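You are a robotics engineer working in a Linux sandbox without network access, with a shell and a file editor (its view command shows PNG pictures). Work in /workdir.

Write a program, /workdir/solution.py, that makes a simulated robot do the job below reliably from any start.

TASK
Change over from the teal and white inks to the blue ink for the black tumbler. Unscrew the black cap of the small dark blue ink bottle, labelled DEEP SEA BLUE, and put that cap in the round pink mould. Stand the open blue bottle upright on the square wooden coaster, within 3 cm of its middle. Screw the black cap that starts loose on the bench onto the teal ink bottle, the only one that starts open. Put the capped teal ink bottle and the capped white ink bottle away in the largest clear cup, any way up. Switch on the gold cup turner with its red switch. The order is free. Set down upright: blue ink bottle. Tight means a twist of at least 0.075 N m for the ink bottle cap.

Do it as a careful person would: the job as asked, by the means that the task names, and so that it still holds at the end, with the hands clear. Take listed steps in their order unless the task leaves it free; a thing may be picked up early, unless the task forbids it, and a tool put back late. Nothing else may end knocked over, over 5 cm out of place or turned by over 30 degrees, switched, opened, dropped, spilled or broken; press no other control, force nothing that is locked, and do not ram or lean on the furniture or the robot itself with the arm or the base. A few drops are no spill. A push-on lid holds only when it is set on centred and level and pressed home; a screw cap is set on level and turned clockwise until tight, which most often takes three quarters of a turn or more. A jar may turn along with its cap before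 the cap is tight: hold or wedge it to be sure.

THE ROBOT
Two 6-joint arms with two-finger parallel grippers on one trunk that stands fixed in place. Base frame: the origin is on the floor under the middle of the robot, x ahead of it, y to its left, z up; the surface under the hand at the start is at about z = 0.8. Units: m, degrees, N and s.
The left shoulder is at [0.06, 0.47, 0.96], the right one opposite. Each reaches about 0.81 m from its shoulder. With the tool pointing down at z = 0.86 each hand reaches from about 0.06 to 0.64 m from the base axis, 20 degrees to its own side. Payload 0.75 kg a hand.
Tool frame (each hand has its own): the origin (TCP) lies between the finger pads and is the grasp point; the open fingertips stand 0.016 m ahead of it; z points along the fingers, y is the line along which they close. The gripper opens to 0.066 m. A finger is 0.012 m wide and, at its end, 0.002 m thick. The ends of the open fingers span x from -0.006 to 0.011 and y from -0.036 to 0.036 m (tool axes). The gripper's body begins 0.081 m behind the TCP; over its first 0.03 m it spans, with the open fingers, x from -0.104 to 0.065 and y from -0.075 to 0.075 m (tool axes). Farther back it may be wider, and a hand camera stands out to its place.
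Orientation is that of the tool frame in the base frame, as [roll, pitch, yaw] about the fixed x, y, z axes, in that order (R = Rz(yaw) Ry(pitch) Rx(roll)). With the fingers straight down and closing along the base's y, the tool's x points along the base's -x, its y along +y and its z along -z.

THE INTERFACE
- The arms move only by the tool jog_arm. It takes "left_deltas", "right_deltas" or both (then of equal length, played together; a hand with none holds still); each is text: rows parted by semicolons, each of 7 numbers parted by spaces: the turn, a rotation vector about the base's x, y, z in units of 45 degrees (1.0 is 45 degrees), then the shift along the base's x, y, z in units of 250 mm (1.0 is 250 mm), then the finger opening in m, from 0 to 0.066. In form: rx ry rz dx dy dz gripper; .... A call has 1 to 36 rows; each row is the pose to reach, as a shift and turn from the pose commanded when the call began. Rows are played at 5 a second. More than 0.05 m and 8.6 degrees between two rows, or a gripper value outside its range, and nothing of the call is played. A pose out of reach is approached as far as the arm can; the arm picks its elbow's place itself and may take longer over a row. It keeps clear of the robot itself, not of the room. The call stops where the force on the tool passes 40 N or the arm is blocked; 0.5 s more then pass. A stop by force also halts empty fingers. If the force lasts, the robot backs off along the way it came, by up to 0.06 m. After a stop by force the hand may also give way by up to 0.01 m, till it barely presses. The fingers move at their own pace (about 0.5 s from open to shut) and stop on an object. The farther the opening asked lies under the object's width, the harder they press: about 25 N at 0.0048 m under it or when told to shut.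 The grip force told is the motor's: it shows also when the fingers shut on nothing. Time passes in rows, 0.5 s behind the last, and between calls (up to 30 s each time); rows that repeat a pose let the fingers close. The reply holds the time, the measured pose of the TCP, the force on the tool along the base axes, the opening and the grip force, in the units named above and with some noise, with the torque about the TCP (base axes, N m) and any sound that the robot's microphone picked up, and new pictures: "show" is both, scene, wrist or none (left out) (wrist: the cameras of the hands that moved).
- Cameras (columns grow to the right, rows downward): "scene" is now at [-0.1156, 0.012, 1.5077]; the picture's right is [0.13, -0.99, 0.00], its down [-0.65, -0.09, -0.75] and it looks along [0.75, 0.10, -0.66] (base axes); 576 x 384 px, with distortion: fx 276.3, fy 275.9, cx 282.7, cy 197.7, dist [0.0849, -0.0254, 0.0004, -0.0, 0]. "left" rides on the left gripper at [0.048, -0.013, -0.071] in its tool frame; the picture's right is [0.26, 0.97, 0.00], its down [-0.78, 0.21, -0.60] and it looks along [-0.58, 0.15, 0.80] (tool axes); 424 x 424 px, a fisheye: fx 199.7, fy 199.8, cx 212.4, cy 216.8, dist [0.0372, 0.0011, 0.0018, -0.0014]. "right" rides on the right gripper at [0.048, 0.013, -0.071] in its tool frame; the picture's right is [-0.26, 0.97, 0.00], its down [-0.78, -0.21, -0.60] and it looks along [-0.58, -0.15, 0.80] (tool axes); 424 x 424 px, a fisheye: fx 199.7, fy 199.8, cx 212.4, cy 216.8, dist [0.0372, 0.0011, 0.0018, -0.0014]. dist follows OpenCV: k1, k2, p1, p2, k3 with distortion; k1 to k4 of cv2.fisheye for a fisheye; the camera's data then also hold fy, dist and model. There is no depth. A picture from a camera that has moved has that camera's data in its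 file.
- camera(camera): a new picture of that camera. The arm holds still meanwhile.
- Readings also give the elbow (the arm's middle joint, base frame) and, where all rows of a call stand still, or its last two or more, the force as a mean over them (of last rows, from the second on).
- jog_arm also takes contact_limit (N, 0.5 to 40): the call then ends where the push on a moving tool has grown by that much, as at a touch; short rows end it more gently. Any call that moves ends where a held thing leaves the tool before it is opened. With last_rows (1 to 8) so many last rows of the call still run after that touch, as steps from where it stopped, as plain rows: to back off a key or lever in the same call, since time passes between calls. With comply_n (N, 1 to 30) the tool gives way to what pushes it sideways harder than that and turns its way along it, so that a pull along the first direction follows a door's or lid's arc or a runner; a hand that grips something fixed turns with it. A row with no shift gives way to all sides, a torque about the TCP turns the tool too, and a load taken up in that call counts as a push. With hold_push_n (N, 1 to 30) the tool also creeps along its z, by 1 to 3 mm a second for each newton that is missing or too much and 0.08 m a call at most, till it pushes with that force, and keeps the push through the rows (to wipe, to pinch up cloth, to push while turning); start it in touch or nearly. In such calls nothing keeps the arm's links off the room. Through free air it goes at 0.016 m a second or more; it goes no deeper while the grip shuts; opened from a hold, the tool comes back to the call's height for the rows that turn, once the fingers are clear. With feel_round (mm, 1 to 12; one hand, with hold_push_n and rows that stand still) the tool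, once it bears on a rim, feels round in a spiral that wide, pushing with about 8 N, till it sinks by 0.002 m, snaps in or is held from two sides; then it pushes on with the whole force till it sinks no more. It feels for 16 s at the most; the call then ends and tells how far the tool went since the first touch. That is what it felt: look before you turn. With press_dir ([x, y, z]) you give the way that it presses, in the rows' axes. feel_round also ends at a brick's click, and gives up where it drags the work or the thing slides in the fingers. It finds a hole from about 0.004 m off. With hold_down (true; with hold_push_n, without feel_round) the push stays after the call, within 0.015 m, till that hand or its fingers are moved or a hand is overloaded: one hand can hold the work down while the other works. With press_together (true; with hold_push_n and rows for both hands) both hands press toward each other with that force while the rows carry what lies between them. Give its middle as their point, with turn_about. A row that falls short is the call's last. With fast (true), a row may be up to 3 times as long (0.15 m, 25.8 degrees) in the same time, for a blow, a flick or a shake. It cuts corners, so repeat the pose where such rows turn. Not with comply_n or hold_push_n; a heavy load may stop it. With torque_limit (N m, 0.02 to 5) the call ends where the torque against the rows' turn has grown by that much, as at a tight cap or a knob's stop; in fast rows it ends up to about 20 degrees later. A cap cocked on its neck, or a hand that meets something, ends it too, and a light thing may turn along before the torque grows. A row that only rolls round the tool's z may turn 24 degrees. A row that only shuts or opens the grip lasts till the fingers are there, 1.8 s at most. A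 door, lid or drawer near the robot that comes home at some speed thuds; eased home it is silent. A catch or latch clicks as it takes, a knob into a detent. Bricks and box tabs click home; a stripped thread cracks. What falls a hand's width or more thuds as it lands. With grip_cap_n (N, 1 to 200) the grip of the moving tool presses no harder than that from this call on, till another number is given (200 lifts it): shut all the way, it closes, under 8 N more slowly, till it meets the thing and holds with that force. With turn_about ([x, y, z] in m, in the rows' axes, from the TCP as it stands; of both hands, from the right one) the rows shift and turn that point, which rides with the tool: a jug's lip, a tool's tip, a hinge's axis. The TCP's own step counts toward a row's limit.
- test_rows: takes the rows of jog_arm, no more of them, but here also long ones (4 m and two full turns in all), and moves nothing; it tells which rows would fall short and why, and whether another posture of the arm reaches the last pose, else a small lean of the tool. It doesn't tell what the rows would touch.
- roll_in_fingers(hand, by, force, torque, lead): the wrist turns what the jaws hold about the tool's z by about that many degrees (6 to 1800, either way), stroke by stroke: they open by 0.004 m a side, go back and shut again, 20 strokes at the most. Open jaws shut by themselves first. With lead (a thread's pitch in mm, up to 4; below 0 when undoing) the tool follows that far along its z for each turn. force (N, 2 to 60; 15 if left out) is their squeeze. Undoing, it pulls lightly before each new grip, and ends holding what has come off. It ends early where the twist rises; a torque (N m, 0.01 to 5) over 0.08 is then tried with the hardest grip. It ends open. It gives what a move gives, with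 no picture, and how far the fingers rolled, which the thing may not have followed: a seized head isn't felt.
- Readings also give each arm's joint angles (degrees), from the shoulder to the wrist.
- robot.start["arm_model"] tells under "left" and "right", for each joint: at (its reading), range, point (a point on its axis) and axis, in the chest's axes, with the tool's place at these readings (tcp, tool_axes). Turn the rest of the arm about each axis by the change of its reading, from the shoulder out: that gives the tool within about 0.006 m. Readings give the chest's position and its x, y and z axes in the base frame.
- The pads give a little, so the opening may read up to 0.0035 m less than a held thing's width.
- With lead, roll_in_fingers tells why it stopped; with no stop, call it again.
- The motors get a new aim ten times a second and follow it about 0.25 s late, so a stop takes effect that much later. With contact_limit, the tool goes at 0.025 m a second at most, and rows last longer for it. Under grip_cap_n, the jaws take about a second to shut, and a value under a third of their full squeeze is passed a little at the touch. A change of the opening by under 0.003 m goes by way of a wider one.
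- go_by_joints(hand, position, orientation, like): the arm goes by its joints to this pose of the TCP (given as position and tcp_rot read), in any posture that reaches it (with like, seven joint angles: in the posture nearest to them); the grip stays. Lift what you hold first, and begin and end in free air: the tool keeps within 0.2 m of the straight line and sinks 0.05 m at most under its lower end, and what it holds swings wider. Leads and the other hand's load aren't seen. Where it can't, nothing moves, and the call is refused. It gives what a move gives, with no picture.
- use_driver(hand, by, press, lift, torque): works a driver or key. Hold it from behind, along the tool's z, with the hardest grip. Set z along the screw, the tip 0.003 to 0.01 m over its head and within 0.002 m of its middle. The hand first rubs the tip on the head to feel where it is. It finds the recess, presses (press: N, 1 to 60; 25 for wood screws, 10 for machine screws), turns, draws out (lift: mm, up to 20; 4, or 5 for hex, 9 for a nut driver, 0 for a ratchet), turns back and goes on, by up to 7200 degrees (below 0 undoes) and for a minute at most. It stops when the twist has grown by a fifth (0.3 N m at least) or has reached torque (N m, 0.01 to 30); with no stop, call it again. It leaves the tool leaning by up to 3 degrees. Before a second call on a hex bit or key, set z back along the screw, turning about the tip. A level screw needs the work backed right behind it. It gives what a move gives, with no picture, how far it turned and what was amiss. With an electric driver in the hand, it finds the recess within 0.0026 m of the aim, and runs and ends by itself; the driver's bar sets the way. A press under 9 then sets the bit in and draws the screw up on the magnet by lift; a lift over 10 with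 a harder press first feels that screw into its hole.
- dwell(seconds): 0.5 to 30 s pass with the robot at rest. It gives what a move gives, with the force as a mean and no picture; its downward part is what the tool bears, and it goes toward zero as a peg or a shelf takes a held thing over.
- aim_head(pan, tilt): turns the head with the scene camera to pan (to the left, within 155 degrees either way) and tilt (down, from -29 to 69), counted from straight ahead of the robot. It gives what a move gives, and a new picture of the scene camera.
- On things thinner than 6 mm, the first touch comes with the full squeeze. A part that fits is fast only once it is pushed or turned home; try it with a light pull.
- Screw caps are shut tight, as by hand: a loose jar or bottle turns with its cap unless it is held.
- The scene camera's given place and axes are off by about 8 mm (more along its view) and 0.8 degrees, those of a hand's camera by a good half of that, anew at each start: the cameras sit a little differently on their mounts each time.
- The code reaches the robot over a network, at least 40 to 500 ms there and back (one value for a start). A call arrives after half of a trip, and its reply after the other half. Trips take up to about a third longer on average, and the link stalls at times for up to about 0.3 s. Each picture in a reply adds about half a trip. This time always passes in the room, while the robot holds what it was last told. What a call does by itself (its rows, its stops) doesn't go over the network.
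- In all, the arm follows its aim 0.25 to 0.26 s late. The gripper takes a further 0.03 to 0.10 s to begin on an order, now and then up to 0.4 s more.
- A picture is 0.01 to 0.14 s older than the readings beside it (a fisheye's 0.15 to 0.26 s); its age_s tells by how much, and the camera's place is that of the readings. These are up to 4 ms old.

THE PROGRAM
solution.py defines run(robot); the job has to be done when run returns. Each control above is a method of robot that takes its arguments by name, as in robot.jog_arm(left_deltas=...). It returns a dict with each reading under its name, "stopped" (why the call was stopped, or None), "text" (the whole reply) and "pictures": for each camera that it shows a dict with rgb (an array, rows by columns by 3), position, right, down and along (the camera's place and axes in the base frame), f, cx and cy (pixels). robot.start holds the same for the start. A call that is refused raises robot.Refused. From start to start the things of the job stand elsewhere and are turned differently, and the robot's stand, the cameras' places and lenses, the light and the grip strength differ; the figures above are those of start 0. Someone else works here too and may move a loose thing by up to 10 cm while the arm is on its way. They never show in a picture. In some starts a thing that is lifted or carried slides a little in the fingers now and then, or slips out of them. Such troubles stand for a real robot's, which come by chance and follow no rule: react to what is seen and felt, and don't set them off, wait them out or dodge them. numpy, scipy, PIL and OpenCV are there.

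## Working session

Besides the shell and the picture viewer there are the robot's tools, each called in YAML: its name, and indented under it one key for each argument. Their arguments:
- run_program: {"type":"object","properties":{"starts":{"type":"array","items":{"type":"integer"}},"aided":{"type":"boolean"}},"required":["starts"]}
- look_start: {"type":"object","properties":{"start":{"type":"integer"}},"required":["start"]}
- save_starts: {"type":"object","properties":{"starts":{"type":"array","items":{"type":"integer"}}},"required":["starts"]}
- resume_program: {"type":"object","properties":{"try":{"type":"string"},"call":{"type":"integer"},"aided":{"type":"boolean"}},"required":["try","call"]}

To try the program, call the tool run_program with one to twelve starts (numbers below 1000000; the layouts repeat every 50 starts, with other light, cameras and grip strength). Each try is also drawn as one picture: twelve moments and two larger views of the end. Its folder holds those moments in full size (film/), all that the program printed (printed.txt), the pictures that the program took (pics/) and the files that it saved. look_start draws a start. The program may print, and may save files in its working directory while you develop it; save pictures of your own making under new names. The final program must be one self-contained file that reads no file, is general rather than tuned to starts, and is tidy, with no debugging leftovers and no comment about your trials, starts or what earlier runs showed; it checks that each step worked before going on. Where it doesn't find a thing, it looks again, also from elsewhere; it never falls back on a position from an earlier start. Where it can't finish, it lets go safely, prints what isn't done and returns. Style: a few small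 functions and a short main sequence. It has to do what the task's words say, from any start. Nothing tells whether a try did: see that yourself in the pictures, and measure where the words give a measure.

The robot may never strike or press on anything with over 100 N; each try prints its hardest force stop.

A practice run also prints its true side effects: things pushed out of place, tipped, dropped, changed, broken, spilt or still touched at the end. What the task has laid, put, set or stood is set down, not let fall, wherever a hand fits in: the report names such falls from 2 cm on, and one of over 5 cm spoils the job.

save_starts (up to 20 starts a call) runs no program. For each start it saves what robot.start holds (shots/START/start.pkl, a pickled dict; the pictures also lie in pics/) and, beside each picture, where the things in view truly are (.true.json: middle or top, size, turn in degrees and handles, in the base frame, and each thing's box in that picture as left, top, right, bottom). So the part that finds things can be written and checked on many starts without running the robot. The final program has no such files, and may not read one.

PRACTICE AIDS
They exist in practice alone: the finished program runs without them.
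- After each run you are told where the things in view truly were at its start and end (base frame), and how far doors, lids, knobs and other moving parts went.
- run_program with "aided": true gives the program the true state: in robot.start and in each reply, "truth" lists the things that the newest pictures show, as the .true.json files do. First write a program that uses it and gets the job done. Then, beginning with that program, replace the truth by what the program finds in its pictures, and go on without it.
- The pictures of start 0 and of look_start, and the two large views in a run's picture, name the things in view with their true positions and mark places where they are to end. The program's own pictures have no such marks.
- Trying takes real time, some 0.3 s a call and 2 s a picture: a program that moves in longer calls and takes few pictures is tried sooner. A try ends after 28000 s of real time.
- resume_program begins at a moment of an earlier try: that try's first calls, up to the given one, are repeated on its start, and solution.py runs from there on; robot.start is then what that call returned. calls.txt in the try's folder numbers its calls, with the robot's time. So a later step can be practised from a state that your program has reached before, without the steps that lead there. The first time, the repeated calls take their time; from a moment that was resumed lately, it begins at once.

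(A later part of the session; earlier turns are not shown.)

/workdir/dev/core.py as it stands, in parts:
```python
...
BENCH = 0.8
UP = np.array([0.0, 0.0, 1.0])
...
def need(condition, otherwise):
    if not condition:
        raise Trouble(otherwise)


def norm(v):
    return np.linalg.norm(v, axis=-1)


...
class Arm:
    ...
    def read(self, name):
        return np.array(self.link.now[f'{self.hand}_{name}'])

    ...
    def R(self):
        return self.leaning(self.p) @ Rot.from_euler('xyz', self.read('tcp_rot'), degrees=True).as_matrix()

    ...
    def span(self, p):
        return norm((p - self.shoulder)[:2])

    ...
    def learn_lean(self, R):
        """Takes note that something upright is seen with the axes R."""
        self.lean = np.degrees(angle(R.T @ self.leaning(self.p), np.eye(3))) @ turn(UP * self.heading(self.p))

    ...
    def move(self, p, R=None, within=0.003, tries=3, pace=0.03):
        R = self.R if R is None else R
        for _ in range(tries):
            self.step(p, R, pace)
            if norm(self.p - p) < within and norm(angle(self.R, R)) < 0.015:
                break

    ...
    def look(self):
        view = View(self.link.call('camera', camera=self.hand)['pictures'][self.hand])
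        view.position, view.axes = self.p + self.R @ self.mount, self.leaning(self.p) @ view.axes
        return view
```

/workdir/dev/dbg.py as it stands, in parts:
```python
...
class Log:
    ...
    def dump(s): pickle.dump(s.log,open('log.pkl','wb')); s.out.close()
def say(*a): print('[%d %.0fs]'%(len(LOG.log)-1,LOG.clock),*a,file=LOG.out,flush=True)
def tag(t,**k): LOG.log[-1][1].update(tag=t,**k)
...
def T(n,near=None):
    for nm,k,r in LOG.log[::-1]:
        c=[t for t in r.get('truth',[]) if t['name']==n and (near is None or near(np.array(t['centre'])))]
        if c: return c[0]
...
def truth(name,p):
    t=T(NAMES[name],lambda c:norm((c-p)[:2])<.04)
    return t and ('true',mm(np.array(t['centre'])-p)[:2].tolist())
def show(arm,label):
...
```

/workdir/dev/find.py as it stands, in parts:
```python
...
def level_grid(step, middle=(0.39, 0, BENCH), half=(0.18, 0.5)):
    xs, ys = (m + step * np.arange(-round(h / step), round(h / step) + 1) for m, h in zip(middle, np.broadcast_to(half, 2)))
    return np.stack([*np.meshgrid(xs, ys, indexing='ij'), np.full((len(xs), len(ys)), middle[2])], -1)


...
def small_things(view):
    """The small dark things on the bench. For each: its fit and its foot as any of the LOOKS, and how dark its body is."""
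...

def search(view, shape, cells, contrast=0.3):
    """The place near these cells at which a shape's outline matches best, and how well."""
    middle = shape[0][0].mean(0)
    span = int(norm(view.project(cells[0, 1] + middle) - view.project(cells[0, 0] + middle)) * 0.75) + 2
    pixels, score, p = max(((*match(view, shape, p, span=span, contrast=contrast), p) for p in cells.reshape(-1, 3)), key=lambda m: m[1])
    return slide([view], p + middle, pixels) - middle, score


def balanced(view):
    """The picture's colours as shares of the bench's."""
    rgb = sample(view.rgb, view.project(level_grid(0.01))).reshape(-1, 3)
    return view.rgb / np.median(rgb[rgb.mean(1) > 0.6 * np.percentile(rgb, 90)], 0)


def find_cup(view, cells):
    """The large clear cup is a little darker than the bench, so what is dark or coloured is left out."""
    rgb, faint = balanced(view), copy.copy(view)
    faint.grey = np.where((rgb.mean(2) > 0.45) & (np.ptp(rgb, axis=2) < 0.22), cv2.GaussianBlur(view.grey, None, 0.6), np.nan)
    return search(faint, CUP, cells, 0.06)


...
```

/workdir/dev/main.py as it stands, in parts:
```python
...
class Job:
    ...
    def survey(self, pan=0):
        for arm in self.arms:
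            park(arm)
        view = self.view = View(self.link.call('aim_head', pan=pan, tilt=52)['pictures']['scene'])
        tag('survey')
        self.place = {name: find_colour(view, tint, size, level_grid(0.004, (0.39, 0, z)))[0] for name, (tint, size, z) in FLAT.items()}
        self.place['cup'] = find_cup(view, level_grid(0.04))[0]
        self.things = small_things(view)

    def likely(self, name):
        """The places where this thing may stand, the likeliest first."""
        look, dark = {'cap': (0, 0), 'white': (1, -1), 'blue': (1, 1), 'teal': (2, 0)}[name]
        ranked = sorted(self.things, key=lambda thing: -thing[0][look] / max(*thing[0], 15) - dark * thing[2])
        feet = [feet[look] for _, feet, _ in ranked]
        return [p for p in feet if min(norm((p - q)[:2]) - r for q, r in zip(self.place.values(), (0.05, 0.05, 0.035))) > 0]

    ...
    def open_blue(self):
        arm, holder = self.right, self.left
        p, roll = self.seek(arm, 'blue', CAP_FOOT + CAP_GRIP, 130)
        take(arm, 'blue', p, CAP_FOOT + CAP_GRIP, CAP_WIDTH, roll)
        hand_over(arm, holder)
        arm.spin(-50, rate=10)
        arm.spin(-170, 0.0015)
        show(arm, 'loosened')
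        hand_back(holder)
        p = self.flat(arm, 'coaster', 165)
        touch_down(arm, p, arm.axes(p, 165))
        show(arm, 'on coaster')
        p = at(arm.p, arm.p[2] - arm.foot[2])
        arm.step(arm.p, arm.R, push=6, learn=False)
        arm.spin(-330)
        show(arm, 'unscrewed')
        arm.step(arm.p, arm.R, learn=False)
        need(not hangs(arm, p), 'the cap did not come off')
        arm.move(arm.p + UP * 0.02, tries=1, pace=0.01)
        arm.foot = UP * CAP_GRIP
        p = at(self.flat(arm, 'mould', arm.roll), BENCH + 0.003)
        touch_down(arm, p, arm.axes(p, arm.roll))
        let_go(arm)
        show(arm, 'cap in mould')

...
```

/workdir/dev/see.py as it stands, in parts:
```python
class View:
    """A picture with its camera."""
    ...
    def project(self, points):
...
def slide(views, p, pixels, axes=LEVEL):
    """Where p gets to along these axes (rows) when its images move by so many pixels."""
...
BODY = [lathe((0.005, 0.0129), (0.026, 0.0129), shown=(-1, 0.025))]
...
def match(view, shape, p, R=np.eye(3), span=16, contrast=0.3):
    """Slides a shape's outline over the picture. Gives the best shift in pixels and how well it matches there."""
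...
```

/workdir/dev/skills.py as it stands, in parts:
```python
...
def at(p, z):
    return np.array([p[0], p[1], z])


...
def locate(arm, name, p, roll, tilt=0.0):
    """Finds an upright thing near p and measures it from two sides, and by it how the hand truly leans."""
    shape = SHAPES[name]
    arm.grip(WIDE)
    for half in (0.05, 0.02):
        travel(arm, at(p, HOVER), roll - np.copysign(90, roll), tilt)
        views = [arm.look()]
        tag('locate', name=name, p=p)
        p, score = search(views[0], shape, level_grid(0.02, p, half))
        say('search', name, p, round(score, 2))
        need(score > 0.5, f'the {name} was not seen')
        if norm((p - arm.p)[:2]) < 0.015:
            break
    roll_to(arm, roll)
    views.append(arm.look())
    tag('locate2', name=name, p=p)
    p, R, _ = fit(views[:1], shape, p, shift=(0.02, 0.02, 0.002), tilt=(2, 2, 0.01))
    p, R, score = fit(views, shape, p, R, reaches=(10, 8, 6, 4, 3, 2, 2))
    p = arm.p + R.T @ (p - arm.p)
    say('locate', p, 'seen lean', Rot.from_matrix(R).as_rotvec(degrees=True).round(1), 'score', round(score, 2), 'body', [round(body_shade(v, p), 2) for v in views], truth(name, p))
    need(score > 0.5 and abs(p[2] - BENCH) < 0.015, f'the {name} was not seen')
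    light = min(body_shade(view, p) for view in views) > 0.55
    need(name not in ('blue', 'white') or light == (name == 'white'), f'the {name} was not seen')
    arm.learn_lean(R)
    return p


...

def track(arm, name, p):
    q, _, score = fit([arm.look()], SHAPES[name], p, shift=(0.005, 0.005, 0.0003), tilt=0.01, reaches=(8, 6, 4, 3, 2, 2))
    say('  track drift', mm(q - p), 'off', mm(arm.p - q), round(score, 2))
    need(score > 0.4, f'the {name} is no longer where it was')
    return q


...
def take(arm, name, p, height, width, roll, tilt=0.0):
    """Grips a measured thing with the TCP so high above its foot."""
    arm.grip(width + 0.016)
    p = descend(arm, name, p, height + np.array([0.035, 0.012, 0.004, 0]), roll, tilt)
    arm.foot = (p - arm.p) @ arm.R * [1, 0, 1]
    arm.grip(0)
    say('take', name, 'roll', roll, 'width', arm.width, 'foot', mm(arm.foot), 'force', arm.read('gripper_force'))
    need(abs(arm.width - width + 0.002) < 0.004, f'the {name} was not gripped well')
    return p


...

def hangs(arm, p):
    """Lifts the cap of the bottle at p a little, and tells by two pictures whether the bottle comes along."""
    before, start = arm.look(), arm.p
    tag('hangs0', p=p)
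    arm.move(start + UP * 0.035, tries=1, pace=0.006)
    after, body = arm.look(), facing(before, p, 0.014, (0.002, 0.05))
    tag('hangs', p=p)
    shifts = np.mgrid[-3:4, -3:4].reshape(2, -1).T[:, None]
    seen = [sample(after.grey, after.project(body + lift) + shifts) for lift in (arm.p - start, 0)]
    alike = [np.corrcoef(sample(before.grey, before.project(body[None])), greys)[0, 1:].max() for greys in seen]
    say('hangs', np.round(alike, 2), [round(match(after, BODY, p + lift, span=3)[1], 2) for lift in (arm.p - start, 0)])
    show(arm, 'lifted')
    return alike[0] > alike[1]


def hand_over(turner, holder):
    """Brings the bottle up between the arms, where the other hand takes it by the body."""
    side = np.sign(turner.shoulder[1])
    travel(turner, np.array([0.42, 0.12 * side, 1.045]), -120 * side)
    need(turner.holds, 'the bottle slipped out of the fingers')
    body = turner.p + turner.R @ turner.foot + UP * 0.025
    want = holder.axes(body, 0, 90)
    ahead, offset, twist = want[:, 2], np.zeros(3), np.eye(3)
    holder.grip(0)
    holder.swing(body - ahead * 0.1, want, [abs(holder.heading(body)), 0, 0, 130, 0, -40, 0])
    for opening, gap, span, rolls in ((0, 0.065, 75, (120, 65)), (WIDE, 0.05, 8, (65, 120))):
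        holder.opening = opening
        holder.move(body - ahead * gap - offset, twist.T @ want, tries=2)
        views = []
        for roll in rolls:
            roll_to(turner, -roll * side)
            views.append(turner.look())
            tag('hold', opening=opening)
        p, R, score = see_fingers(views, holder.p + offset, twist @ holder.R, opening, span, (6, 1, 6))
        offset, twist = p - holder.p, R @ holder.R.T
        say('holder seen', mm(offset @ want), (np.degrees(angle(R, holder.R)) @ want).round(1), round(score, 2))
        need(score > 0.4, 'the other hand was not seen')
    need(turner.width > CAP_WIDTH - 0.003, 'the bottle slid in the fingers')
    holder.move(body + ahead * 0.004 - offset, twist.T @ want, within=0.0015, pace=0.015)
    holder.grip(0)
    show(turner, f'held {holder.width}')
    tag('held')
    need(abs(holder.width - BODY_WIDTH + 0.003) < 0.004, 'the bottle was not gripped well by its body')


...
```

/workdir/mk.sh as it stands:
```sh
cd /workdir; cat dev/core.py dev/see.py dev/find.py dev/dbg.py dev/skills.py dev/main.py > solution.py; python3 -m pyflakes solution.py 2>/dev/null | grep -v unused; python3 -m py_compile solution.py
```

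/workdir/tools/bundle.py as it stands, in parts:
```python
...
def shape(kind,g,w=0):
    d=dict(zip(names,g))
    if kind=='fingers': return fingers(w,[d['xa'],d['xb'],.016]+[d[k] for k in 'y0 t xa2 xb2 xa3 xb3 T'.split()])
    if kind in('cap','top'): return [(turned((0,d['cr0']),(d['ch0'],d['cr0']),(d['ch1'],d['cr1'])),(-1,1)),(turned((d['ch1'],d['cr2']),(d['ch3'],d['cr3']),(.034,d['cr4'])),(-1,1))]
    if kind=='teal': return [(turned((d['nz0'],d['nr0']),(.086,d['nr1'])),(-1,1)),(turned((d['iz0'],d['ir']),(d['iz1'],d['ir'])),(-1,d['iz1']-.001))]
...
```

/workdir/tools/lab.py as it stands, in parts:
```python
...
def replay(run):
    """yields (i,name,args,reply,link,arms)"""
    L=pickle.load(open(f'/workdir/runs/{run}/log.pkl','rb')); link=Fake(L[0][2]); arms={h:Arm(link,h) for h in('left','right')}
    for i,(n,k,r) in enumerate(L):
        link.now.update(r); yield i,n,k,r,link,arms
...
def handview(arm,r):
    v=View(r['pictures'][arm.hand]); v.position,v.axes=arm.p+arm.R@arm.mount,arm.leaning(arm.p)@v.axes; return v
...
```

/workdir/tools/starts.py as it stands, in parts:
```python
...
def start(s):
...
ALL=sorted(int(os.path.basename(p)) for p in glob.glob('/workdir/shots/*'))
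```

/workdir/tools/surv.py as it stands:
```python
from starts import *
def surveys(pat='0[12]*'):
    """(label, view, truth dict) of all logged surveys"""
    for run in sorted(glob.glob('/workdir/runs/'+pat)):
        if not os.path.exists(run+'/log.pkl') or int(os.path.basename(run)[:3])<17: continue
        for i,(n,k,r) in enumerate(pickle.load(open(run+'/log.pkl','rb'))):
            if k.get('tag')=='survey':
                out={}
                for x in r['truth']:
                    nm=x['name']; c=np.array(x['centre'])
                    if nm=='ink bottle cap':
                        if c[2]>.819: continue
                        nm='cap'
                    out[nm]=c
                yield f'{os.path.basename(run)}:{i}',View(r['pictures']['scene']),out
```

```bash
cd /workdir && python3 - <<'EOF'
s=open('dev/find.py').read()
a=s.index("def search("); b=s.index("def balanced(")
s=s[:a]+'''def search(view, shape, cells, contrast=0.3):
    """The place near these evenly spaced cells at which a shape's outline matches best, and how well."""
    middle, cells = shape[0][0].mean(0), cells.reshape(-1, 3)
    span = int(norm(np.diff(view.project(cells[:2] + middle), axis=0))[0] * 0.75) + 2
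    pixels, score, p = max(((*match(view, shape, p, span=span, contrast=contrast), p) for p in cells), key=lambda m: m[1])
    return slide([view], p + middle, pixels) - middle, score


'''+s[b:]
open('dev/find.py','w').write(s)

s=open('dev/core.py').read()
s=s.replace("return norm((p - self.shoulder)[:2])","return norm((p - self.shoulder)[..., :2])")
open('dev/core.py','w').write(s)

s=open('dev/skills.py').read()
a=s.index("    p = arm.p + R.T @ (p - arm.p)\n"); b=s.index("def track(")
s=s[:a]+'''    dark = max(match(view, BODY, p, R, 1)[1] for view in views) > 0.58
    p = arm.p + R.T @ (p - arm.p)
    say('locate', p, 'seen lean', Rot.from_matrix(R).as_rotvec(degrees=True).round(1), 'score', round(score, 2), 'dark', dark, truth(name, p))
    need(score > 0.5 and abs(p[2] - BENCH) < 0.015 and (name == 'cap' or dark == (name != 'white')), f'the {name} was not seen')
    arm.learn_lean(R)
    return p


'''+s[b:]
a=s.index("def hangs("); b=s.index("def hand_over(")
s=s[:a]+'''def hangs(arm):
    """Lifts a bottle's cap a little. If the bottle comes along, it stays the same in the hand's picture."""
    before = arm.look()
    tag('hangs0')
    u, v = np.rint(before.project(arm.p + arm.R[:, 2] * 0.04)).astype(int)
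    arm.move(arm.p + UP * 0.035, tries=1, pace=0.006)
    alike = cv2.matchTemplate(arm.look().grey[v - 20:v + 20, u - 20:u + 20], before.grey[v - 16:v + 16, u - 16:u + 16], cv2.TM_CCOEFF_NORMED).max()
    tag('hangs')
    say('hangs', round(alike, 2))
    show(arm, 'lifted')
    return alike > 0.75


'''+s[b:]
s=s.replace("    need(abs(arm.width - width + 0.002) < 0.004, f'the {name} was not gripped well')","    show(arm, 'taken')\n    need(abs(arm.width - width + 0.002) < 0.004, f'the {name} was not gripped well')")
open('dev/skills.py','w').write(s)

s=open('dev/main.py').read()
s=s.replace("hangs(arm, p)","hangs(arm)")
s=s.replace("self.place['cup'] = find_cup(view, level_grid(0.04))[0]","cells = level_grid(0.04)\n        self.place['cup'] = find_cup(view, cells[self.left.span(cells) < 0.61])[0]")
s=s.replace("key=lambda thing: -thing[0][look] / max(*thing[0], 15) - dark * thing[2])","key=lambda thing: -thing[0][look] / max(*thing[0], 15) - dark * np.clip(thing[2], 0.15, 0.45) / 2)")
s=s.replace("        p = at(arm.p, arm.p[2] - arm.foot[2])\n","")
open('dev/main.py','w').write(s)
EOF
sh mk.sh; cd tools; cat > t_rank.py <<'EOF'
from surv import *
N={'blue':'blue ink bottle','white':'white ink bottle','teal':'teal ink bottle','cap':'cap'}
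data=[]
for lab,v,t in list(surveys())+[(s,*start(s)) for s in ALL]:
    F=small_things(v); data.append((lab,F,t))
pickle.dump(data,open('/tmp/rank.pkl','wb'))
for k in ('white','blue','teal','cap'):
    rows=[]
    for lab,F,t in data:
        if N[k] not in t or t[N[k]][2]>.845: continue
        f=min(F,key=lambda f:norm((f[1][1]-t[N[k]])[:2]))
        rows.append([*(np.array(f[0])/max(*f[0],15)),f[2]])
    print(k,len(rows)); print(np.percentile(rows,[0,5,50,95,100],axis=0).T.round(2))
EOF
python3 t_rank.py
cat > t_h2.py <<'EOF'
from lab import *
for run in ['022_start0','022_start1','022_start4']:
  for i,n,k,r,link,arms in replay(run):
    if k.get('tag')=='hangs0':
        a=arms[k['camera']]; before=handview(a,r); u,v=np.rint(before.project(a.p+a.R[:,2]*.04)).astype(int)
    if k.get('tag')=='hangs':
        g=View(r['pictures'][k['camera']]).grey
        print(run,i,u,v,cv2.matchTemplate(g[v-20:v+20,u-20:u+20],before.grey[v-16:v+16,u-16:u+16],cv2.TM_CCOEFF_NORMED).max())
EOF
python3 t_h2.py
```

```text
white 50
[[0.69 0.69 0.73 0.77 0.78]
 [1.   1.   1.   1.   1.  ]
 [0.59 0.6  0.67 0.71 0.71]
 [0.3  0.31 0.35 0.4  0.44]]
blue 75
[[0.63 0.66 0.79 0.86 0.9 ]
 [1.   1.   1.   1.   1.  ]
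 [0.59 0.6  0.67 0.73 0.8 ]
 [0.39 0.44 0.54 0.64 0.67]]
teal 78
[[ 0.05  0.14  0.73  0.86  0.88]
 [-0.14  0.21  0.87  1.    1.  ]
 [ 0.63  0.68  1.    1.    1.  ]
 [ 0.12  0.13  0.37  0.52  0.61]]
cap 30
[[0.81 1.   1.   1.   1.  ]
 [0.65 0.67 0.74 0.86 1.  ]
 [0.54 0.55 0.6  0.79 0.87]
 [0.06 0.07 0.1  0.37 0.69]]
022_start0 103 213 173 0.5148042
022_start1 112 212 173 0.28389418
022_start1 188 211 174 0.97615767
022_start4 101 212 173 0.5710174
022_start4 194 212 174 0.9661932
```

run_program:
  starts: [2,3,6,7,8,9,10,11,12,13]
  aided: true

```text
start 2: the program ran to its end; ended at 177 s after 114 calls; force stops 0; side effects: ink deep sea blue/cap is still touched; picture: runs/023_start2/film.png
truly, at the start (base frame, m): blue ink bottle middle [0.3, -0.1, 0.843], turned -90.0 degrees; coaster mould middle [0.255, -0.237, 0.807], turned -176.0 degrees; wooden coaster middle [0.414, -0.278, 0.806], turned 74.0 degrees; teal ink bottle middle [0.444, 0.056, 0.843], turned 59.0 degrees; large mixing cup middle [0.401, 0.185, 0.845], turned -41.0 degrees; white ink bottle middle [0.3, 0.25, 0.843], turned -90.0 degrees; turner switch middle [0.65, 0.254, 0.941], turned to -12.0 degrees (shut -12.0, open 12.0); ink bottle cap middle [0.3, 0.25, 0.873], turned -90.0 degrees; ink bottle cap middle [0.32, 0.13, 0.817], turned -90.0 degrees; ink bottle cap middle [0.596, -0.479, 0.873], turned -91.0 degrees; ink bottle cap middle [0.596, -0.429, 0.873], turned -69.0 degrees; ink bottle cap middle [0.597, -0.373, 0.873], turned -89.0 degrees; ink bottle cap middle [0.3, -0.1, 0.873], turned -90.0 degrees; mixing cup middle [0.515, 0.37, 0.833], turned -94.0 degrees; yellow ink bottle middle [0.596, -0.479, 0.843], turned -91.0 degrees; orange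 ink bottle middle [0.596, -0.429, 0.843], turned -69.0 degrees
truly, at the end (base frame, m): blue ink bottle middle [0.408, -0.274, 0.892], turned -178.0 degrees; coaster mould middle [0.255, -0.237, 0.807], turned -176.0 degrees; wooden coaster middle [0.414, -0.278, 0.806], turned 74.0 degrees; teal ink bottle middle [0.444, 0.056, 0.843], turned 59.0 degrees; large mixing cup middle [0.403, 0.183, 0.845], turned -45.0 degrees; white ink bottle middle [0.393, 0.17, 0.847], turned -90.0 degrees; turner switch middle [0.65, 0.254, 0.941], turned to -12.0 degrees (shut -12.0, open 12.0); ink bottle cap middle [0.41, -0.273, 0.924], turned 179.0 degrees; ink bottle cap middle [0.596, -0.479, 0.873], turned -91.0 degrees; yellow ink bottle middle [0.596, -0.479, 0.843], turned -91.0 degrees; black tumbler middle [0.65, -0.065, 0.895], turned 90.0 degrees; parchment sheet middle [0.665, -0.111, 0.801], its own corners [[0.502, 0.072, 0.8], [0.524, -0.312, 0.805], [0.829, -0.294, 0.805], [0.806, 0.09, 0.8]], 100% lying open; turner arm middle [0.65, 0.045, 0.896], turned 90.0 degrees; mixing cup middle [0.525, 0.455, 0.833], turned -108.0 degrees; mixing cup middle [0.515, 0.37, 0.833], turned -94.0 degrees; sponge middle [0.52, 0.61, 0.816]
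truly, parts that move: turner switch turns from -12 (shut) to 12 (open) degrees: -12 at the start, -12 to -12 on the way, -12 at the end; drive socket turns from 0 (shut) to 360 (open) degrees: 0 at the start, 0 to 0 on the way, 0 at the end
open_blue the cap did not come off

start 3: the program ran to its end; ended at 411 s after 280 calls; force stops 0; side effects: none; picture: runs/023_start3/film.png
truly, at the start (base frame, m): blue ink bottle middle [0.35, -0.15, 0.843], turned -90.0 degrees; coaster mould middle [0.309, -0.4, 0.807], turned 133.0 degrees; wooden coaster middle [0.483, -0.348, 0.806], turned -8.0 degrees; teal ink bottle middle [0.489, 0.069, 0.843], turned -15.0 degrees; large mixing cup middle [0.453, 0.271, 0.845], turned 179.0 degrees; white ink bottle middle [0.35, 0.2, 0.843], turned -90.0 degrees; turner switch middle [0.7, 0.204, 0.941], turned to -12.0 degrees (shut -12.0, open 12.0); ink bottle cap middle [0.35, 0.2, 0.873], turned -90.0 degrees; ink bottle cap middle [0.37, 0.08, 0.817], turned -90.0 degrees; ink bottle cap middle [0.35, -0.15, 0.873], turned -90.0 degrees
truly, at the end (base frame, m): blue ink bottle middle [0.473, -0.35, 0.855], turned -5.0 degrees; coaster mould middle [0.309, -0.397, 0.807], turned 133.0 degrees; wooden coaster middle [0.483, -0.348, 0.806], turned -7.0 degrees; teal ink bottle middle [0.469, 0.282, 0.847], turned -50.0 degrees; large mixing cup middle [0.462, 0.27, 0.845], turned 179.0 degrees; white ink bottle middle [0.457, 0.254, 0.847], turned -76.0 degrees; turner switch middle [0.7, 0.204, 0.941], turned to 12.0 degrees (shut -12.0, open 12.0); ink bottle cap middle [0.308, -0.401, 0.821], turned 174.0 degrees; ink bottle cap middle [0.469, 0.282, 0.877], turned -115.0 degrees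; ink bottle cap middle [0.457, 0.254, 0.877], turned -76.0 degrees; mixing cup middle [0.575, 0.405, 0.833], turned -108.0 degrees; sponge middle [0.57, 0.56, 0.816]; mixing cup middle [0.565, 0.32, 0.833], turned -94.0 degrees; ink bottle cap middle [0.646, -0.479, 0.873], turned -69.0 degrees; used cup middle [0.55, 0.675, 0.833], turned -110.0 degrees; ink bottle cap middle [0.647, -0.423, 0.873], turned -89.0 degrees
truly, parts that move: turner switch turns from -12 (shut) to 12 (open) degrees: -12 at the start, -12 to 12 on the way, 12 at the end; drive socket turns from 0 (shut) to 360 (open) degrees: 0 at the start, 0 to 112 on the way, 112 at the end

start 6: the program crashed; ended at 380 s after 248 calls; force stops 2, the hardest at 40 N; side effects: none; picture: runs/023_start6/film.png
truly, at the start (base frame, m): blue ink bottle middle [0.35, -0.15, 0.843], turned -90.0 degrees; coaster mould middle [0.34, -0.282, 0.807], turned 38.0 degrees; wooden coaster middle [0.485, -0.274, 0.806], turned -3.0 degrees; teal ink bottle middle [0.356, 0.017, 0.843], turned -174.0 degrees; large mixing cup middle [0.475, 0.149, 0.845], turned -29.0 degrees; white ink bottle middle [0.35, 0.2, 0.843], turned -90.0 degrees; turner switch middle [0.7, 0.204, 0.941], turned to -12.0 degrees (shut -12.0, open 12.0); ink bottle cap middle [0.35, 0.2, 0.873], turned -90.0 degrees; ink bottle cap middle [0.35, -0.15, 0.873], turned -90.0 degrees; ink bottle cap middle [0.37, 0.08, 0.817], turned -90.0 degrees; mixing cup middle [0.565, 0.32, 0.833], turned -94.0 degrees
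truly, at the end (base frame, m): blue ink bottle middle [0.492, -0.273, 0.855], turned 0.0 degrees; coaster mould middle [0.34, -0.282, 0.807], turned 38.0 degrees; wooden coaster middle [0.485, -0.274, 0.806], turned -3.0 degrees; teal ink bottle middle [0.494, 0.169, 0.847], turned 138.0 degrees; large mixing cup middle [0.483, 0.158, 0.845], turned -27.0 degrees; white ink bottle middle [0.475, 0.143, 0.847], turned -83.0 degrees; turner switch middle [0.7, 0.204, 0.941], turned to -11.9 degrees (shut -12.0, open 12.0); drive socket middle [0.7, 0.153, 0.896], turned to 0.0 degrees (shut 0.0, open 360.0); cup turner middle [0.699, 0.084, 0.869], turned -90.0 degrees; mixing cup middle [0.805, 0.3, 0.833], turned -81.0 degrees; mixing cup middle [0.565, 0.32, 0.833], turned -94.0 degrees; ink bottle cap middle [0.494, 0.169, 0.877], turned 39.0 degrees; lid middle [0.939, 0.21, 0.933], turned -97.0 degrees; lid middle [0.932, 0.125, 0.933], turned -78.0 degrees; ink bottle cap middle [0.475, 0.143, 0.877], turned -83.0 degrees; fast resin bottle middle [0.939, 0.21, 0.869], turned -97.0 degrees
truly, parts that move: turner switch turns from -12 (shut) to 12 (open) degrees: -12 at the start, -12 to -10.9 on the way, -11.9 at the end; drive socket turns from 0 (shut) to 360 (open) degrees: 0 at the start, 0 to 0 on the way, 0 at the end
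switch_on the left arm was stopped on its way
Traceback (most recent call last):
  File "solution.py", line 869, in attempt
    step()
    ~~~~^^
  File "solution.py", line 850, in switch_on
    arm.step(tip - UP * 0.003, R, 0.005, push=5, learn=False)
    ~~~~~~~~^^^^^^^^^^^^^^^^^^^^^^^^^^^^^^^^^^^^^^^^^^^^^^^^^
  File "solution.py", line 181, in step
    need(not self.play(poses[i:i + 36])['stopped'], f'the {self.hand} arm was stopped on its way')
    ~~~~^^^^^^^^^^^^^^^^^^^^^^^^^^^^^^^^^^^^^^^^^^^^^^^^^^^^^^^^^^^^^^^^^^^^^^^^^^^^^^^^^^^^^^^^^^
  File "solution.py", line 26, in need
    raise Trouble(otherwise)
<run_path>.Trouble: the left arm was stopped on its way

During handling of the above exception, another exception occurred:

Traceback (most recent call last):
  File "solution.py", line 890, in run
    if not job.attempt(step):
           ~~~~~~~~~~~^^^^^^
  File "solution.py", line 879, in attempt
    self.clear_hands()
    ~~~~~~~~~~~~~~~~^^
  File "solution.py", line 862, in clear_hands
    travel(arm, at(arm.p, max(arm.p[2], CARRY)), within=0.03)
    ~~~~~~^^^^^^^^^^^^^^^^^^^^^^^^^^^^^^^^^^^^^^^^^^^^^^^^^^^
  File "solution.py", line 533, in travel
    arm.move(spot, arm.axes(spot, arm.roll, max(tilt, arm.tilt_for(spot))), within if spot is p else 0.015, 2)
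    ~~~~~~~~^^^^^^^^^^^^^^^^^^^^^^^^^^^^^^^^^^^^^^^^^^^^^^^^^^^^^^^^^^^^^^^^^^^^^^^^^^^^^^^^^^^^^^^^^^^^^^^^^^
  File "solution.py", line 190, in move
    self.step(p, R, pace)
    ~~~~~~~~~^^^^^^^^^^^^
  File "solution.py", line 181, in step
    need(not self.play(poses[i:i + 36])['stopped'], f'the {self.hand} arm was stopped on its way')
    ~~~~^^^^^^^^^^^^^^^^^^^^^^^^^^^^^^^^^^^^^^^^^^^^^^^^^^^^^^^^^^^^^^^^^^^^^^^^^^^^^^^^^^^^^^^^^^
  File "solution.py", line 26, in need
    raise Trouble(otherwise)
<run_path>.Trouble: the left arm was stopped on its way

start 7: the program ran to its end; ended at 161 s after 119 calls; force stops 0; side effects: ink deep sea blue/cap is still touched; picture: runs/023_start7/film.png
truly, at the start (base frame, m): blue ink bottle middle [0.35, -0.1, 0.843], turned -90.0 degrees; coaster mould middle [0.344, -0.287, 0.807], turned 3.0 degrees; wooden coaster middle [0.483, -0.137, 0.806], turned -118.0 degrees; teal ink bottle middle [0.473, 0.063, 0.843], turned 167.0 degrees; large mixing cup middle [0.455, 0.376, 0.845], turned -30.0 degrees; white ink bottle middle [0.35, 0.25, 0.843], turned -90.0 degrees; turner switch middle [0.7, 0.254, 0.941], turned to -12.0 degrees (shut -12.0, open 12.0); ink bottle cap middle [0.35, 0.25, 0.873], turned -90.0 degrees; ink bottle cap middle [0.37, 0.13, 0.817], turned -90.0 degrees
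truly, at the end (base frame, m): blue ink bottle middle [0.474, -0.142, 0.855], turned 86.0 degrees; coaster mould middle [0.344, -0.287, 0.807], turned 3.0 degrees; wooden coaster middle [0.483, -0.137, 0.806], turned -118.0 degrees; teal ink bottle middle [0.473, 0.063, 0.843], turned 167.0 degrees; large mixing cup middle [0.456, 0.375, 0.845], turned -29.0 degrees; white ink bottle middle [0.454, 0.359, 0.847], turned -67.0 degrees; turner switch middle [0.7, 0.254, 0.941], turned to -12.0 degrees (shut -12.0, open 12.0); ink bottle cap middle [0.48, -0.138, 0.928], turned -163.0 degrees; black tumbler middle [0.7, -0.065, 0.895], turned 90.0 degrees; turner arm middle [0.7, 0.045, 0.896], turned 90.0 degrees; parchment sheet middle [0.715, -0.111, 0.801], its own corners [[0.552, 0.072, 0.8], [0.574, -0.312, 0.805], [0.879, -0.294, 0.805], [0.856, 0.09, 0.8]], 100% lying open; ink bottle cap middle [0.647, -0.373, 0.873], turned -89.0 degrees; red ink bottle middle [0.647, -0.373, 0.843], turned -89.0 degrees; ink bottle cap middle [0.454, 0.359, 0.877], turned -67.0 degrees; ink bottle cap middle [0.37, 0.13, 0.817], turned -90.0 degrees; orange ink bottle middle [0.646, -0.429, 0.843], turned -69.0 degrees
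truly, parts that move: turner switch turns from -12 (shut) to 12 (open) degrees: -12 at the start, -12 to -12 on the way, -12 at the end; drive socket turns from 0 (shut) to 360 (open) degrees: 0 at the start, 0 to 0 on the way, 0 at the end
open_blue the cap did not come off

start 8: the program ran to its end; ended at 418 s after 263 calls; force stops 0; side effects: none; picture: runs/023_start8/film.png
truly, at the start (base frame, m): blue ink bottle middle [0.35, -0.1, 0.843], turned -90.0 degrees; coaster mould middle [0.381, -0.31, 0.807], turned -179.0 degrees; wooden coaster middle [0.434, -0.177, 0.806], turned -82.0 degrees; teal ink bottle middle [0.391, 0.017, 0.843], turned -103.0 degrees; large mixing cup middle [0.445, 0.13, 0.845], turned 103.0 degrees; white ink bottle middle [0.35, 0.25, 0.843], turned -90.0 degrees; turner switch middle [0.7, 0.254, 0.941], turned to -12.0 degrees (shut -12.0, open 12.0); ink bottle cap middle [0.35, 0.25, 0.873], turned -90.0 degrees; ink bottle cap middle [0.37, 0.13, 0.817], turned -90.0 degrees; ink bottle cap middle [0.35, -0.1, 0.873], turned -90.0 degrees
truly, at the end (base frame, m): blue ink bottle middle [0.424, -0.177, 0.855], turned 45.0 degrees; coaster mould middle [0.381, -0.31, 0.807], turned -179.0 degrees; wooden coaster middle [0.434, -0.177, 0.806], turned -82.0 degrees; teal ink bottle middle [0.46, 0.138, 0.847], turned -155.0 degrees; large mixing cup middle [0.449, 0.127, 0.845], turned 97.0 degrees; white ink bottle middle [0.442, 0.115, 0.847], turned -104.0 degrees; turner switch middle [0.7, 0.254, 0.941], turned to 12.0 degrees (shut -12.0, open 12.0); ink bottle cap middle [0.38, -0.308, 0.821], turned -176.0 degrees; mixing cup middle [0.575, 0.455, 0.833], turned -108.0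 degrees; mixing cup middle [0.565, 0.37, 0.833], turned -94.0 degrees; sponge middle [0.57, 0.61, 0.816]; ink bottle cap middle [0.646, -0.479, 0.873], turned -91.0 degrees; ink bottle cap middle [0.646, -0.429, 0.873], turned -69.0 degrees; ink bottle cap middle [0.647, -0.373, 0.873], turned -89.0 degrees; ink bottle cap middle [0.46, 0.138, 0.877], turned -38.0 degrees
truly, parts that move: turner switch turns from -12 (shut) to 12 (open) degrees: -12 at the start, -12 to 12 on the way, 12 at the end; drive socket turns from 0 (shut) to 360 (open) degrees: 0 at the start, 0 to 125 on the way, 125 at the end; kitchen scale tare button slides from 0 (shut) to 2 (open) mm: -0 at the start, -0 to -0 on the way, -0 at the end

start 9: the program ran to its end; ended at 54 s after 37 calls; force stops 0; side effects: ink white/cap is still touched; picture: runs/023_start9/film.png
truly, at the start (base frame, m): blue ink bottle middle [0.3, -0.15, 0.843], turned -90.0 degrees; coaster mould middle [0.264, -0.413, 0.807], turned 25.0 degrees; wooden coaster middle [0.411, -0.261, 0.806], turned 3.0 degrees; teal ink bottle middle [0.407, -0.116, 0.843], turned 42.0 degrees; large mixing cup middle [0.388, 0.257, 0.845], turned 71.0 degrees; white ink bottle middle [0.3, 0.2, 0.843], turned -90.0 degrees; turner switch middle [0.65, 0.204, 0.941], turned to -12.0 degrees (shut -12.0, open 12.0); ink bottle cap middle [0.3, -0.15, 0.873], turned -90.0 degrees; ink bottle cap middle [0.3, 0.2, 0.873], turned -90.0 degrees; ink bottle cap middle [0.32, 0.08, 0.817], turned -90.0 degrees
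truly, at the end (base frame, m): blue ink bottle middle [0.3, -0.15, 0.843], turned -90.0 degrees; coaster mould middle [0.264, -0.413, 0.807], turned 25.0 degrees; wooden coaster middle [0.411, -0.261, 0.806], turned 3.0 degrees; teal ink bottle middle [0.407, -0.116, 0.843], turned 42.0 degrees; large mixing cup middle [0.388, 0.257, 0.845], turned 71.0 degrees; white ink bottle middle [0.299, 0.138, 0.96], turned -96.0 degrees; turner switch middle [0.65, 0.204, 0.941], turned to -12.0 degrees (shut -12.0, open 12.0); ink bottle cap middle [0.299, 0.138, 0.99], turned -96.0 degrees; ink bottle cap middle [0.32, 0.08, 0.817], turned -90.0 degrees; ink bottle cap middle [0.3, -0.15, 0.873], turned -90.0 degrees; mixing cup middle [0.515, 0.32, 0.833], turned -94.0 degrees; drive socket middle [0.65, 0.153, 0.896], turned to 0.0 degrees (shut 0.0, open 360.0); ink bottle cap middle [0.595, -0.479, 0.873], turned -69.0 degrees; mixing cup middle [0.525, 0.405, 0.833], turned -108.0 degrees; ink bottle cap middle [0.597, -0.423, 0.873], turned -89.0 degrees; ink bottle cap middle [0.596, -0.529, 0.873], turned -91.0 degrees
truly, parts that move: turner switch turns from -12 (shut) to 12 (open) degrees: -12 at the start, -12 to -12 on the way, -12 at the end; drive socket turns from 0 (shut) to 360 (open) degrees: 0 at the start, 0 to 0 on the way, 0 at the end
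white_away a place to set something down was not seen

start 10: the program ran to its end; ended at 107 s after 87 calls; force stops 0; side effects: ink deep sea blue/cap is still touched; picture: runs/023_start10/film.png
truly, at the start (base frame, m): blue ink bottle middle [0.3, -0.15, 0.843], turned -90.0 degrees; coaster mould middle [0.322, -0.439, 0.807], turned 61.0 degrees; wooden coaster middle [0.419, -0.273, 0.806], turned -174.0 degrees; teal ink bottle middle [0.45, 0.1, 0.843], turned 93.0 degrees; large mixing cup middle [0.393, 0.199, 0.845], turned -145.0 degrees; white ink bottle middle [0.3, 0.2, 0.843], turned -90.0 degrees; turner switch middle [0.65, 0.204, 0.941], turned to -12.0 degrees (shut -12.0, open 12.0); ink bottle cap middle [0.3, 0.2, 0.873], turned -90.0 degrees; ink bottle cap middle [0.32, 0.08, 0.817], turned -90.0 degrees; ink bottle cap middle [0.596, -0.479, 0.873], turned -69.0 degrees; ink bottle cap middle [0.596, -0.529, 0.873], turned -91.0 degrees; ink bottle cap middle [0.597, -0.423, 0.873], turned -89.0 degrees; ink bottle cap middle [0.3, -0.15, 0.873], turned -90.0 degrees; mixing cup middle [0.515, 0.32, 0.833], turned -94.0 degrees; orange ink bottle middle [0.596, -0.479, 0.843], turned -69.0 degrees; yellow ink bottle middle [0.596, -0.529, 0.843], turned -91.0 degrees
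truly, at the end (base frame, m): blue ink bottle middle [0.421, -0.119, 1.015], turned -91.0 degrees; coaster mould middle [0.322, -0.439, 0.807], turned 61.0 degrees; wooden coaster middle [0.419, -0.273, 0.806], turned -174.0 degrees; teal ink bottle middle [0.45, 0.1, 0.843], turned 93.0 degrees; large mixing cup middle [0.395, 0.196, 0.845], turned -149.0 degrees; white ink bottle middle [0.387, 0.182, 0.847], turned -64.0 degrees; ink bottle cap middle [0.42, -0.119, 1.045], turned -91.0 degrees; ink bottle cap middle [0.32, 0.08, 0.817], turned -90.0 degrees; turner arm middle [0.65, -0.005, 0.896], turned 90.0 degrees; black tumbler middle [0.65, -0.115, 0.895], turned 90.0 degrees; ink bottle cap middle [0.387, 0.182, 0.877], turned -64.0 degrees; parchment sheet middle [0.665, -0.161, 0.801], its own corners [[0.502, 0.022, 0.8], [0.524, -0.362, 0.805], [0.829, -0.344, 0.805], [0.806, 0.04, 0.8]], 100% lying open; drive socket middle [0.65, 0.153, 0.896], turned to 0.0 degrees (shut 0.0, open 360.0); cup turner middle [0.649, 0.083, 0.869], turned -90.0 degrees; ink bottle cap middle [0.597, -0.423, 0.873], turned -89.0 degrees; red ink bottle middle [0.597, -0.423, 0.843], turned -89.0 degrees
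truly, parts that move: turner switch turns from -12 (shut) to 12 (open) degrees: -12 at the start, -12 to -12 on the way, -12 at the end; drive socket turns from 0 (shut) to 360 (open) degrees: 0 at the start, 0 to 0 on the way, 0 at the end
open_blue the other hand was not seen

start 11: the program ran to its end; ended at 394 s after 256 calls; force stops 0; side effects: none; picture: runs/023_start11/film.png
truly, at the start (base frame, m): blue ink bottle middle [0.3, -0.1, 0.843], turned -90.0 degrees; coaster mould middle [0.313, -0.249, 0.807], turned 3.0 degrees; wooden coaster middle [0.435, -0.213, 0.806], turned -88.0 degrees; teal ink bottle middle [0.281, 0.0, 0.843], turned -79.0 degrees; large mixing cup middle [0.394, 0.313, 0.845], turned -162.0 degrees; white ink bottle middle [0.3, 0.25, 0.843], turned -90.0 degrees; turner switch middle [0.65, 0.254, 0.941], turned to -12.0 degrees (shut -12.0, open 12.0); ink bottle cap middle [0.3, 0.25, 0.873], turned -90.0 degrees; ink bottle cap middle [0.32, 0.13, 0.817], turned -90.0 degrees; ink bottle cap middle [0.3, -0.1, 0.873], turned -90.0 degrees; ink bottle cap middle [0.596, -0.479, 0.873], turned -91.0 degrees; ink bottle cap middle [0.596, -0.429, 0.873], turned -69.0 degrees; ink bottle cap middle [0.597, -0.373, 0.873], turned -89.0 degrees; mixing cup middle [0.515, 0.37, 0.833], turned -94.0 degrees; yellow ink bottle middle [0.596, -0.479, 0.843], turned -91.0 degrees; drive socket middle [0.65, 0.203, 0.896], turned to 0.0 degrees (shut 0.0, open 360.0)
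truly, at the end (base frame, m): blue ink bottle middle [0.426, -0.217, 0.855], turned 112.0 degrees; coaster mould middle [0.314, -0.248, 0.807], turned 3.0 degrees; wooden coaster middle [0.435, -0.213, 0.806], turned -88.0 degrees; teal ink bottle middle [0.41, 0.324, 0.847], turned -96.0 degrees; large mixing cup middle [0.401, 0.311, 0.845], turned -167.0 degrees; white ink bottle middle [0.393, 0.301, 0.847], turned -99.0 degrees; turner switch middle [0.65, 0.254, 0.941], turned to 12.0 degrees (shut -12.0, open 12.0); ink bottle cap middle [0.41, 0.324, 0.877], turned -117.0 degrees; ink bottle cap middle [0.393, 0.301, 0.877], turned -99.0 degrees; mixing cup middle [0.525, 0.455, 0.833], turned -108.0 degrees; mixing cup middle [0.515, 0.37, 0.833], turned -94.0 degrees; ink bottle cap middle [0.305, -0.249, 0.821], turned -172.0 degrees; ink bottle cap middle [0.596, -0.479, 0.873], turned -91.0 degrees; ink bottle cap middle [0.596, -0.429, 0.873], turned -69.0 degrees; sponge middle [0.52, 0.61, 0.816]; ink bottle cap middle [0.597, -0.373, 0.873], turned -89.0 degrees
truly, parts that move: turner switch turns from -12 (shut) to 12 (open) degrees: -12 at the start, -12 to 12 on the way, 12 at the end; drive socket turns from 0 (shut) to 360 (open) degrees: 0 at the start, 0 to 111.8 on the way, 111.8 at the end

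start 12: the program ran to its end; ended at 160 s after 110 calls; force stops 0; side effects: ink deep sea blue/cap is still touched; picture: runs/023_start12/film.png
truly, at the start (base frame, m): blue ink bottle middle [0.35, -0.15, 0.843], turned -90.0 degrees; coaster mould middle [0.421, -0.404, 0.807], turned 128.0 degrees; wooden coaster middle [0.475, -0.199, 0.806], turned -11.0 degrees; teal ink bottle middle [0.45, -0.083, 0.843], turned -130.0 degrees; large mixing cup middle [0.438, 0.083, 0.845], turned -92.0 degrees; white ink bottle middle [0.35, 0.2, 0.843], turned -90.0 degrees; turner switch middle [0.7, 0.204, 0.941], turned to -12.0 degrees (shut -12.0, open 12.0); ink bottle cap middle [0.35, -0.15, 0.873], turned -90.0 degrees; ink bottle cap middle [0.35, 0.2, 0.873], turned -90.0 degrees; ink bottle cap middle [0.37, 0.08, 0.817], turned -90.0 degrees
truly, at the end (base frame, m): blue ink bottle middle [0.477, -0.198, 0.855], turned 6.0 degrees; coaster mould middle [0.421, -0.404, 0.807], turned 128.0 degrees; wooden coaster middle [0.475, -0.199, 0.806], turned -10.0 degrees; teal ink bottle middle [0.45, -0.083, 0.843], turned -130.0 degrees; large mixing cup middle [0.439, 0.079, 0.845], turned -95.0 degrees; white ink bottle middle [0.432, 0.066, 0.847], turned -98.0 degrees; turner switch middle [0.7, 0.204, 0.941], turned to -12.0 degrees (shut -12.0, open 12.0); ink bottle cap middle [0.478, -0.197, 0.922], turned -167.0 degrees; black tumbler middle [0.7, -0.116, 0.895], turned 90.0 degrees; turner arm middle [0.7, -0.005, 0.896], turned 90.0 degrees; parchment sheet middle [0.715, -0.161, 0.801], its own corners [[0.552, 0.022, 0.8], [0.574, -0.362, 0.805], [0.879, -0.344, 0.805], [0.856, 0.04, 0.8]], 100% lying open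; ink bottle cap middle [0.432, 0.066, 0.877], turned -98.0 degrees; ink bottle cap middle [0.647, -0.423, 0.873], turned -89.0 degrees; red ink bottle middle [0.647, -0.423, 0.843], turned -89.0 degrees; ink bottle cap middle [0.37, 0.08, 0.817], turned -90.0 degrees; ink bottle cap middle [0.645, -0.479, 0.873], turned -69.0 degrees
truly, parts that move: turner switch turns from -12 (shut) to 12 (open) degrees: -12 at the start, -12 to -12 on the way, -12 at the end; drive socket turns from 0 (shut) to 360 (open) degrees: 0 at the start, 0 to 0 on the way, 0 at the end
open_blue the cap did not come off

start 13: the program ran to its end; ended at 430 s after 228 calls; force stops 0; side effects: ink teal/cap is still touched; picture: runs/023_start13/film.png
truly, at the start (base frame, m): blue ink bottle middle [0.3, -0.1, 0.843], turned -90.0 degrees; coaster mould middle [0.288, -0.194, 0.807], turned 179.0 degrees; wooden coaster middle [0.412, -0.224, 0.806], turned -172.0 degrees; teal ink bottle middle [0.446, -0.03, 0.843], turned 111.0 degrees; large mixing cup middle [0.427, 0.187, 0.845], turned 176.0 degrees; white ink bottle middle [0.3, 0.25, 0.843], turned -90.0 degrees; turner switch middle [0.65, 0.254, 0.941], turned to -12.0 degrees (shut -12.0, open 12.0); ink bottle cap middle [0.3, 0.25, 0.873], turned -90.0 degrees; ink bottle cap middle [0.32, 0.13, 0.817], turned -90.0 degrees; ink bottle cap middle [0.596, -0.479, 0.873], turned -91.0 degrees; ink bottle cap middle [0.596, -0.429, 0.873], turned -69.0 degrees; ink bottle cap middle [0.597, -0.373, 0.873], turned -89.0 degrees; ink bottle cap middle [0.3, -0.1, 0.873], turned -90.0 degrees; yellow ink bottle middle [0.596, -0.479, 0.843], turned -91.0 degrees; orange ink bottle middle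 [0.596, -0.429, 0.843], turned -69.0 degrees
truly, at the end (base frame, m): blue ink bottle middle [0.403, -0.227, 0.855], turned 97.0 degrees; coaster mould middle [0.288, -0.193, 0.807], turned 179.0 degrees; wooden coaster middle [0.412, -0.224, 0.806], turned -172.0 degrees; teal ink bottle middle [0.42, 0.122, 1.013], turned 38.0 degrees; large mixing cup middle [0.426, 0.185, 0.845], turned -180.0 degrees; white ink bottle middle [0.419, 0.171, 0.847], turned -83.0 degrees; turner switch middle [0.65, 0.254, 0.941], turned to -12.0 degrees (shut -12.0, open 12.0); ink bottle cap middle [0.42, 0.122, 1.043], turned -118.0 degrees; ink bottle cap middle [0.419, 0.171, 0.877], turned -83.0 degrees; drive socket middle [0.65, 0.203, 0.896], turned to 0.0 degrees (shut 0.0, open 360.0); turner arm middle [0.65, 0.045, 0.896], turned 90.0 degrees; cup turner middle [0.649, 0.133, 0.869], turned -90.0 degrees; black tumbler middle [0.65, -0.065, 0.895], turned 90.0 degrees; mixing cup middle [0.515, 0.37, 0.833], turned -94.0 degrees; ink bottle cap middle [0.284, -0.195, 0.821], turned -159.0 degrees; parchment sheet middle [0.665, -0.111, 0.801], its own corners [[0.502, 0.072, 0.8], [0.524, -0.312, 0.805], [0.829, -0.294, 0.805], [0.806, 0.09, 0.8]], 100% lying open
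truly, parts that move: turner switch turns from -12 (shut) to 12 (open) degrees: -12 at the start, -12 to -12 on the way, -12 at the end; drive socket turns from 0 (shut) to 360 (open) degrees: 0 at the start, 0 to 0 on the way, 0 at the end
cap_teal the other hand was not seen
```

```bash
cd /workdir; cat > tools/sum.sh <<'EOF'
for d in /workdir/runs/$1_*; do echo "## $(basename $d) $(tail -1 $d/debug.txt | cut -d']' -f1)]"; grep -E "TROUBLE|seek|holds still|SOUND [a-z]* [^c]|STOP [a-z_]* stopped.*(force|block)|!" $d/debug.txt | cut -c1-${2:-130}; grep -E "hangs|STOP.*torque" $d/debug.txt | sed -E 's/.*hangs/h/; s/.*in row ([0-9]+).*/row \1/' | tr '\n' ' '; echo; done
EOF
sh tools/sum.sh 023
```

```text
## 023_start10 [87 107s]
[81 104s] TROUBLE the other hand was not seen
[87 107s] holds still | tcp [ 0.419 -0.121  1.046] roll 119 w 0.0209 Fz -6.5 Mz 0.03 | blue  [0.421, -0.119, 1.015] tilt 2 yaw -91

## 023_start11 [251 385s]
h 0.64 h 0.97 row 9 
## 023_start12 [110 160s]
[105 157s] TROUBLE the cap did not come off
[110 160s] holds still | tcp [ 0.477 -0.193  0.919] roll -164 w 0.0202 Fz -1.4 Mz -0.02 | blue  [0.477, -0.198, 0.855] tilt 0 yaw 
h 0.76 
## 023_start13 [228 426s]
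[224 426s] TROUBLE the other hand was not seen
[228 426s] holds still | tcp [0.42  0.12  1.045] roll -120 w 0.0209 Fz 7.3 Mz -0.08 | teal  [0.42, 0.122, 1.013] tilt 1 yaw 38 cap
h 0.65 h 0.99 
## 023_start2 [114 176s]
[109 173s] TROUBLE the cap did not come off
[114 176s] holds still | tcp [ 0.41  -0.271  0.926] roll -161 w 0.0208 Fz -4.9 Mz 0.01 | blue  [0.408, -0.274, 0.892] tilt 3 yaw -
h 0.97 
## 023_start3 [274 401s]
h 0.67 h 0.98 row 11 
## 023_start6 [248 380s]
[244 378s] STOP jog_arm stopped in row 4 (left hand): the force on the tool passed its limit at 40 N (the readings are from after 
[244 378s] TROUBLE the left arm was stopped on its way
[248 380s] STOP jog_arm stopped in row 4 (left hand): the force on the tool passed its limit at 40 N (the readings are from after 
h 0.7 h 0.98 row 7 
## 023_start7 [119 161s]
[114 159s] TROUBLE the cap did not come off
[119 161s] holds still | tcp [ 0.476 -0.142  0.929] roll -165 w 0.0203 Fz 2.4 Mz 0.06 | blue  [0.474, -0.142, 0.855] tilt 0 yaw 86
h 0.77 
## 023_start8 [257 406s]
h 0.59 h 0.99 row 7 
## 023_start9 [37 51s]
[33 51s] TROUBLE a place to set something down was not seen
[37 51s] holds still | tcp [0.302 0.138 0.99 ] roll 86 w 0.0204 Fz -7.2 Mz 0.05 | white [0.299, 0.138, 0.96] tilt 1 yaw -96 cap [0
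```

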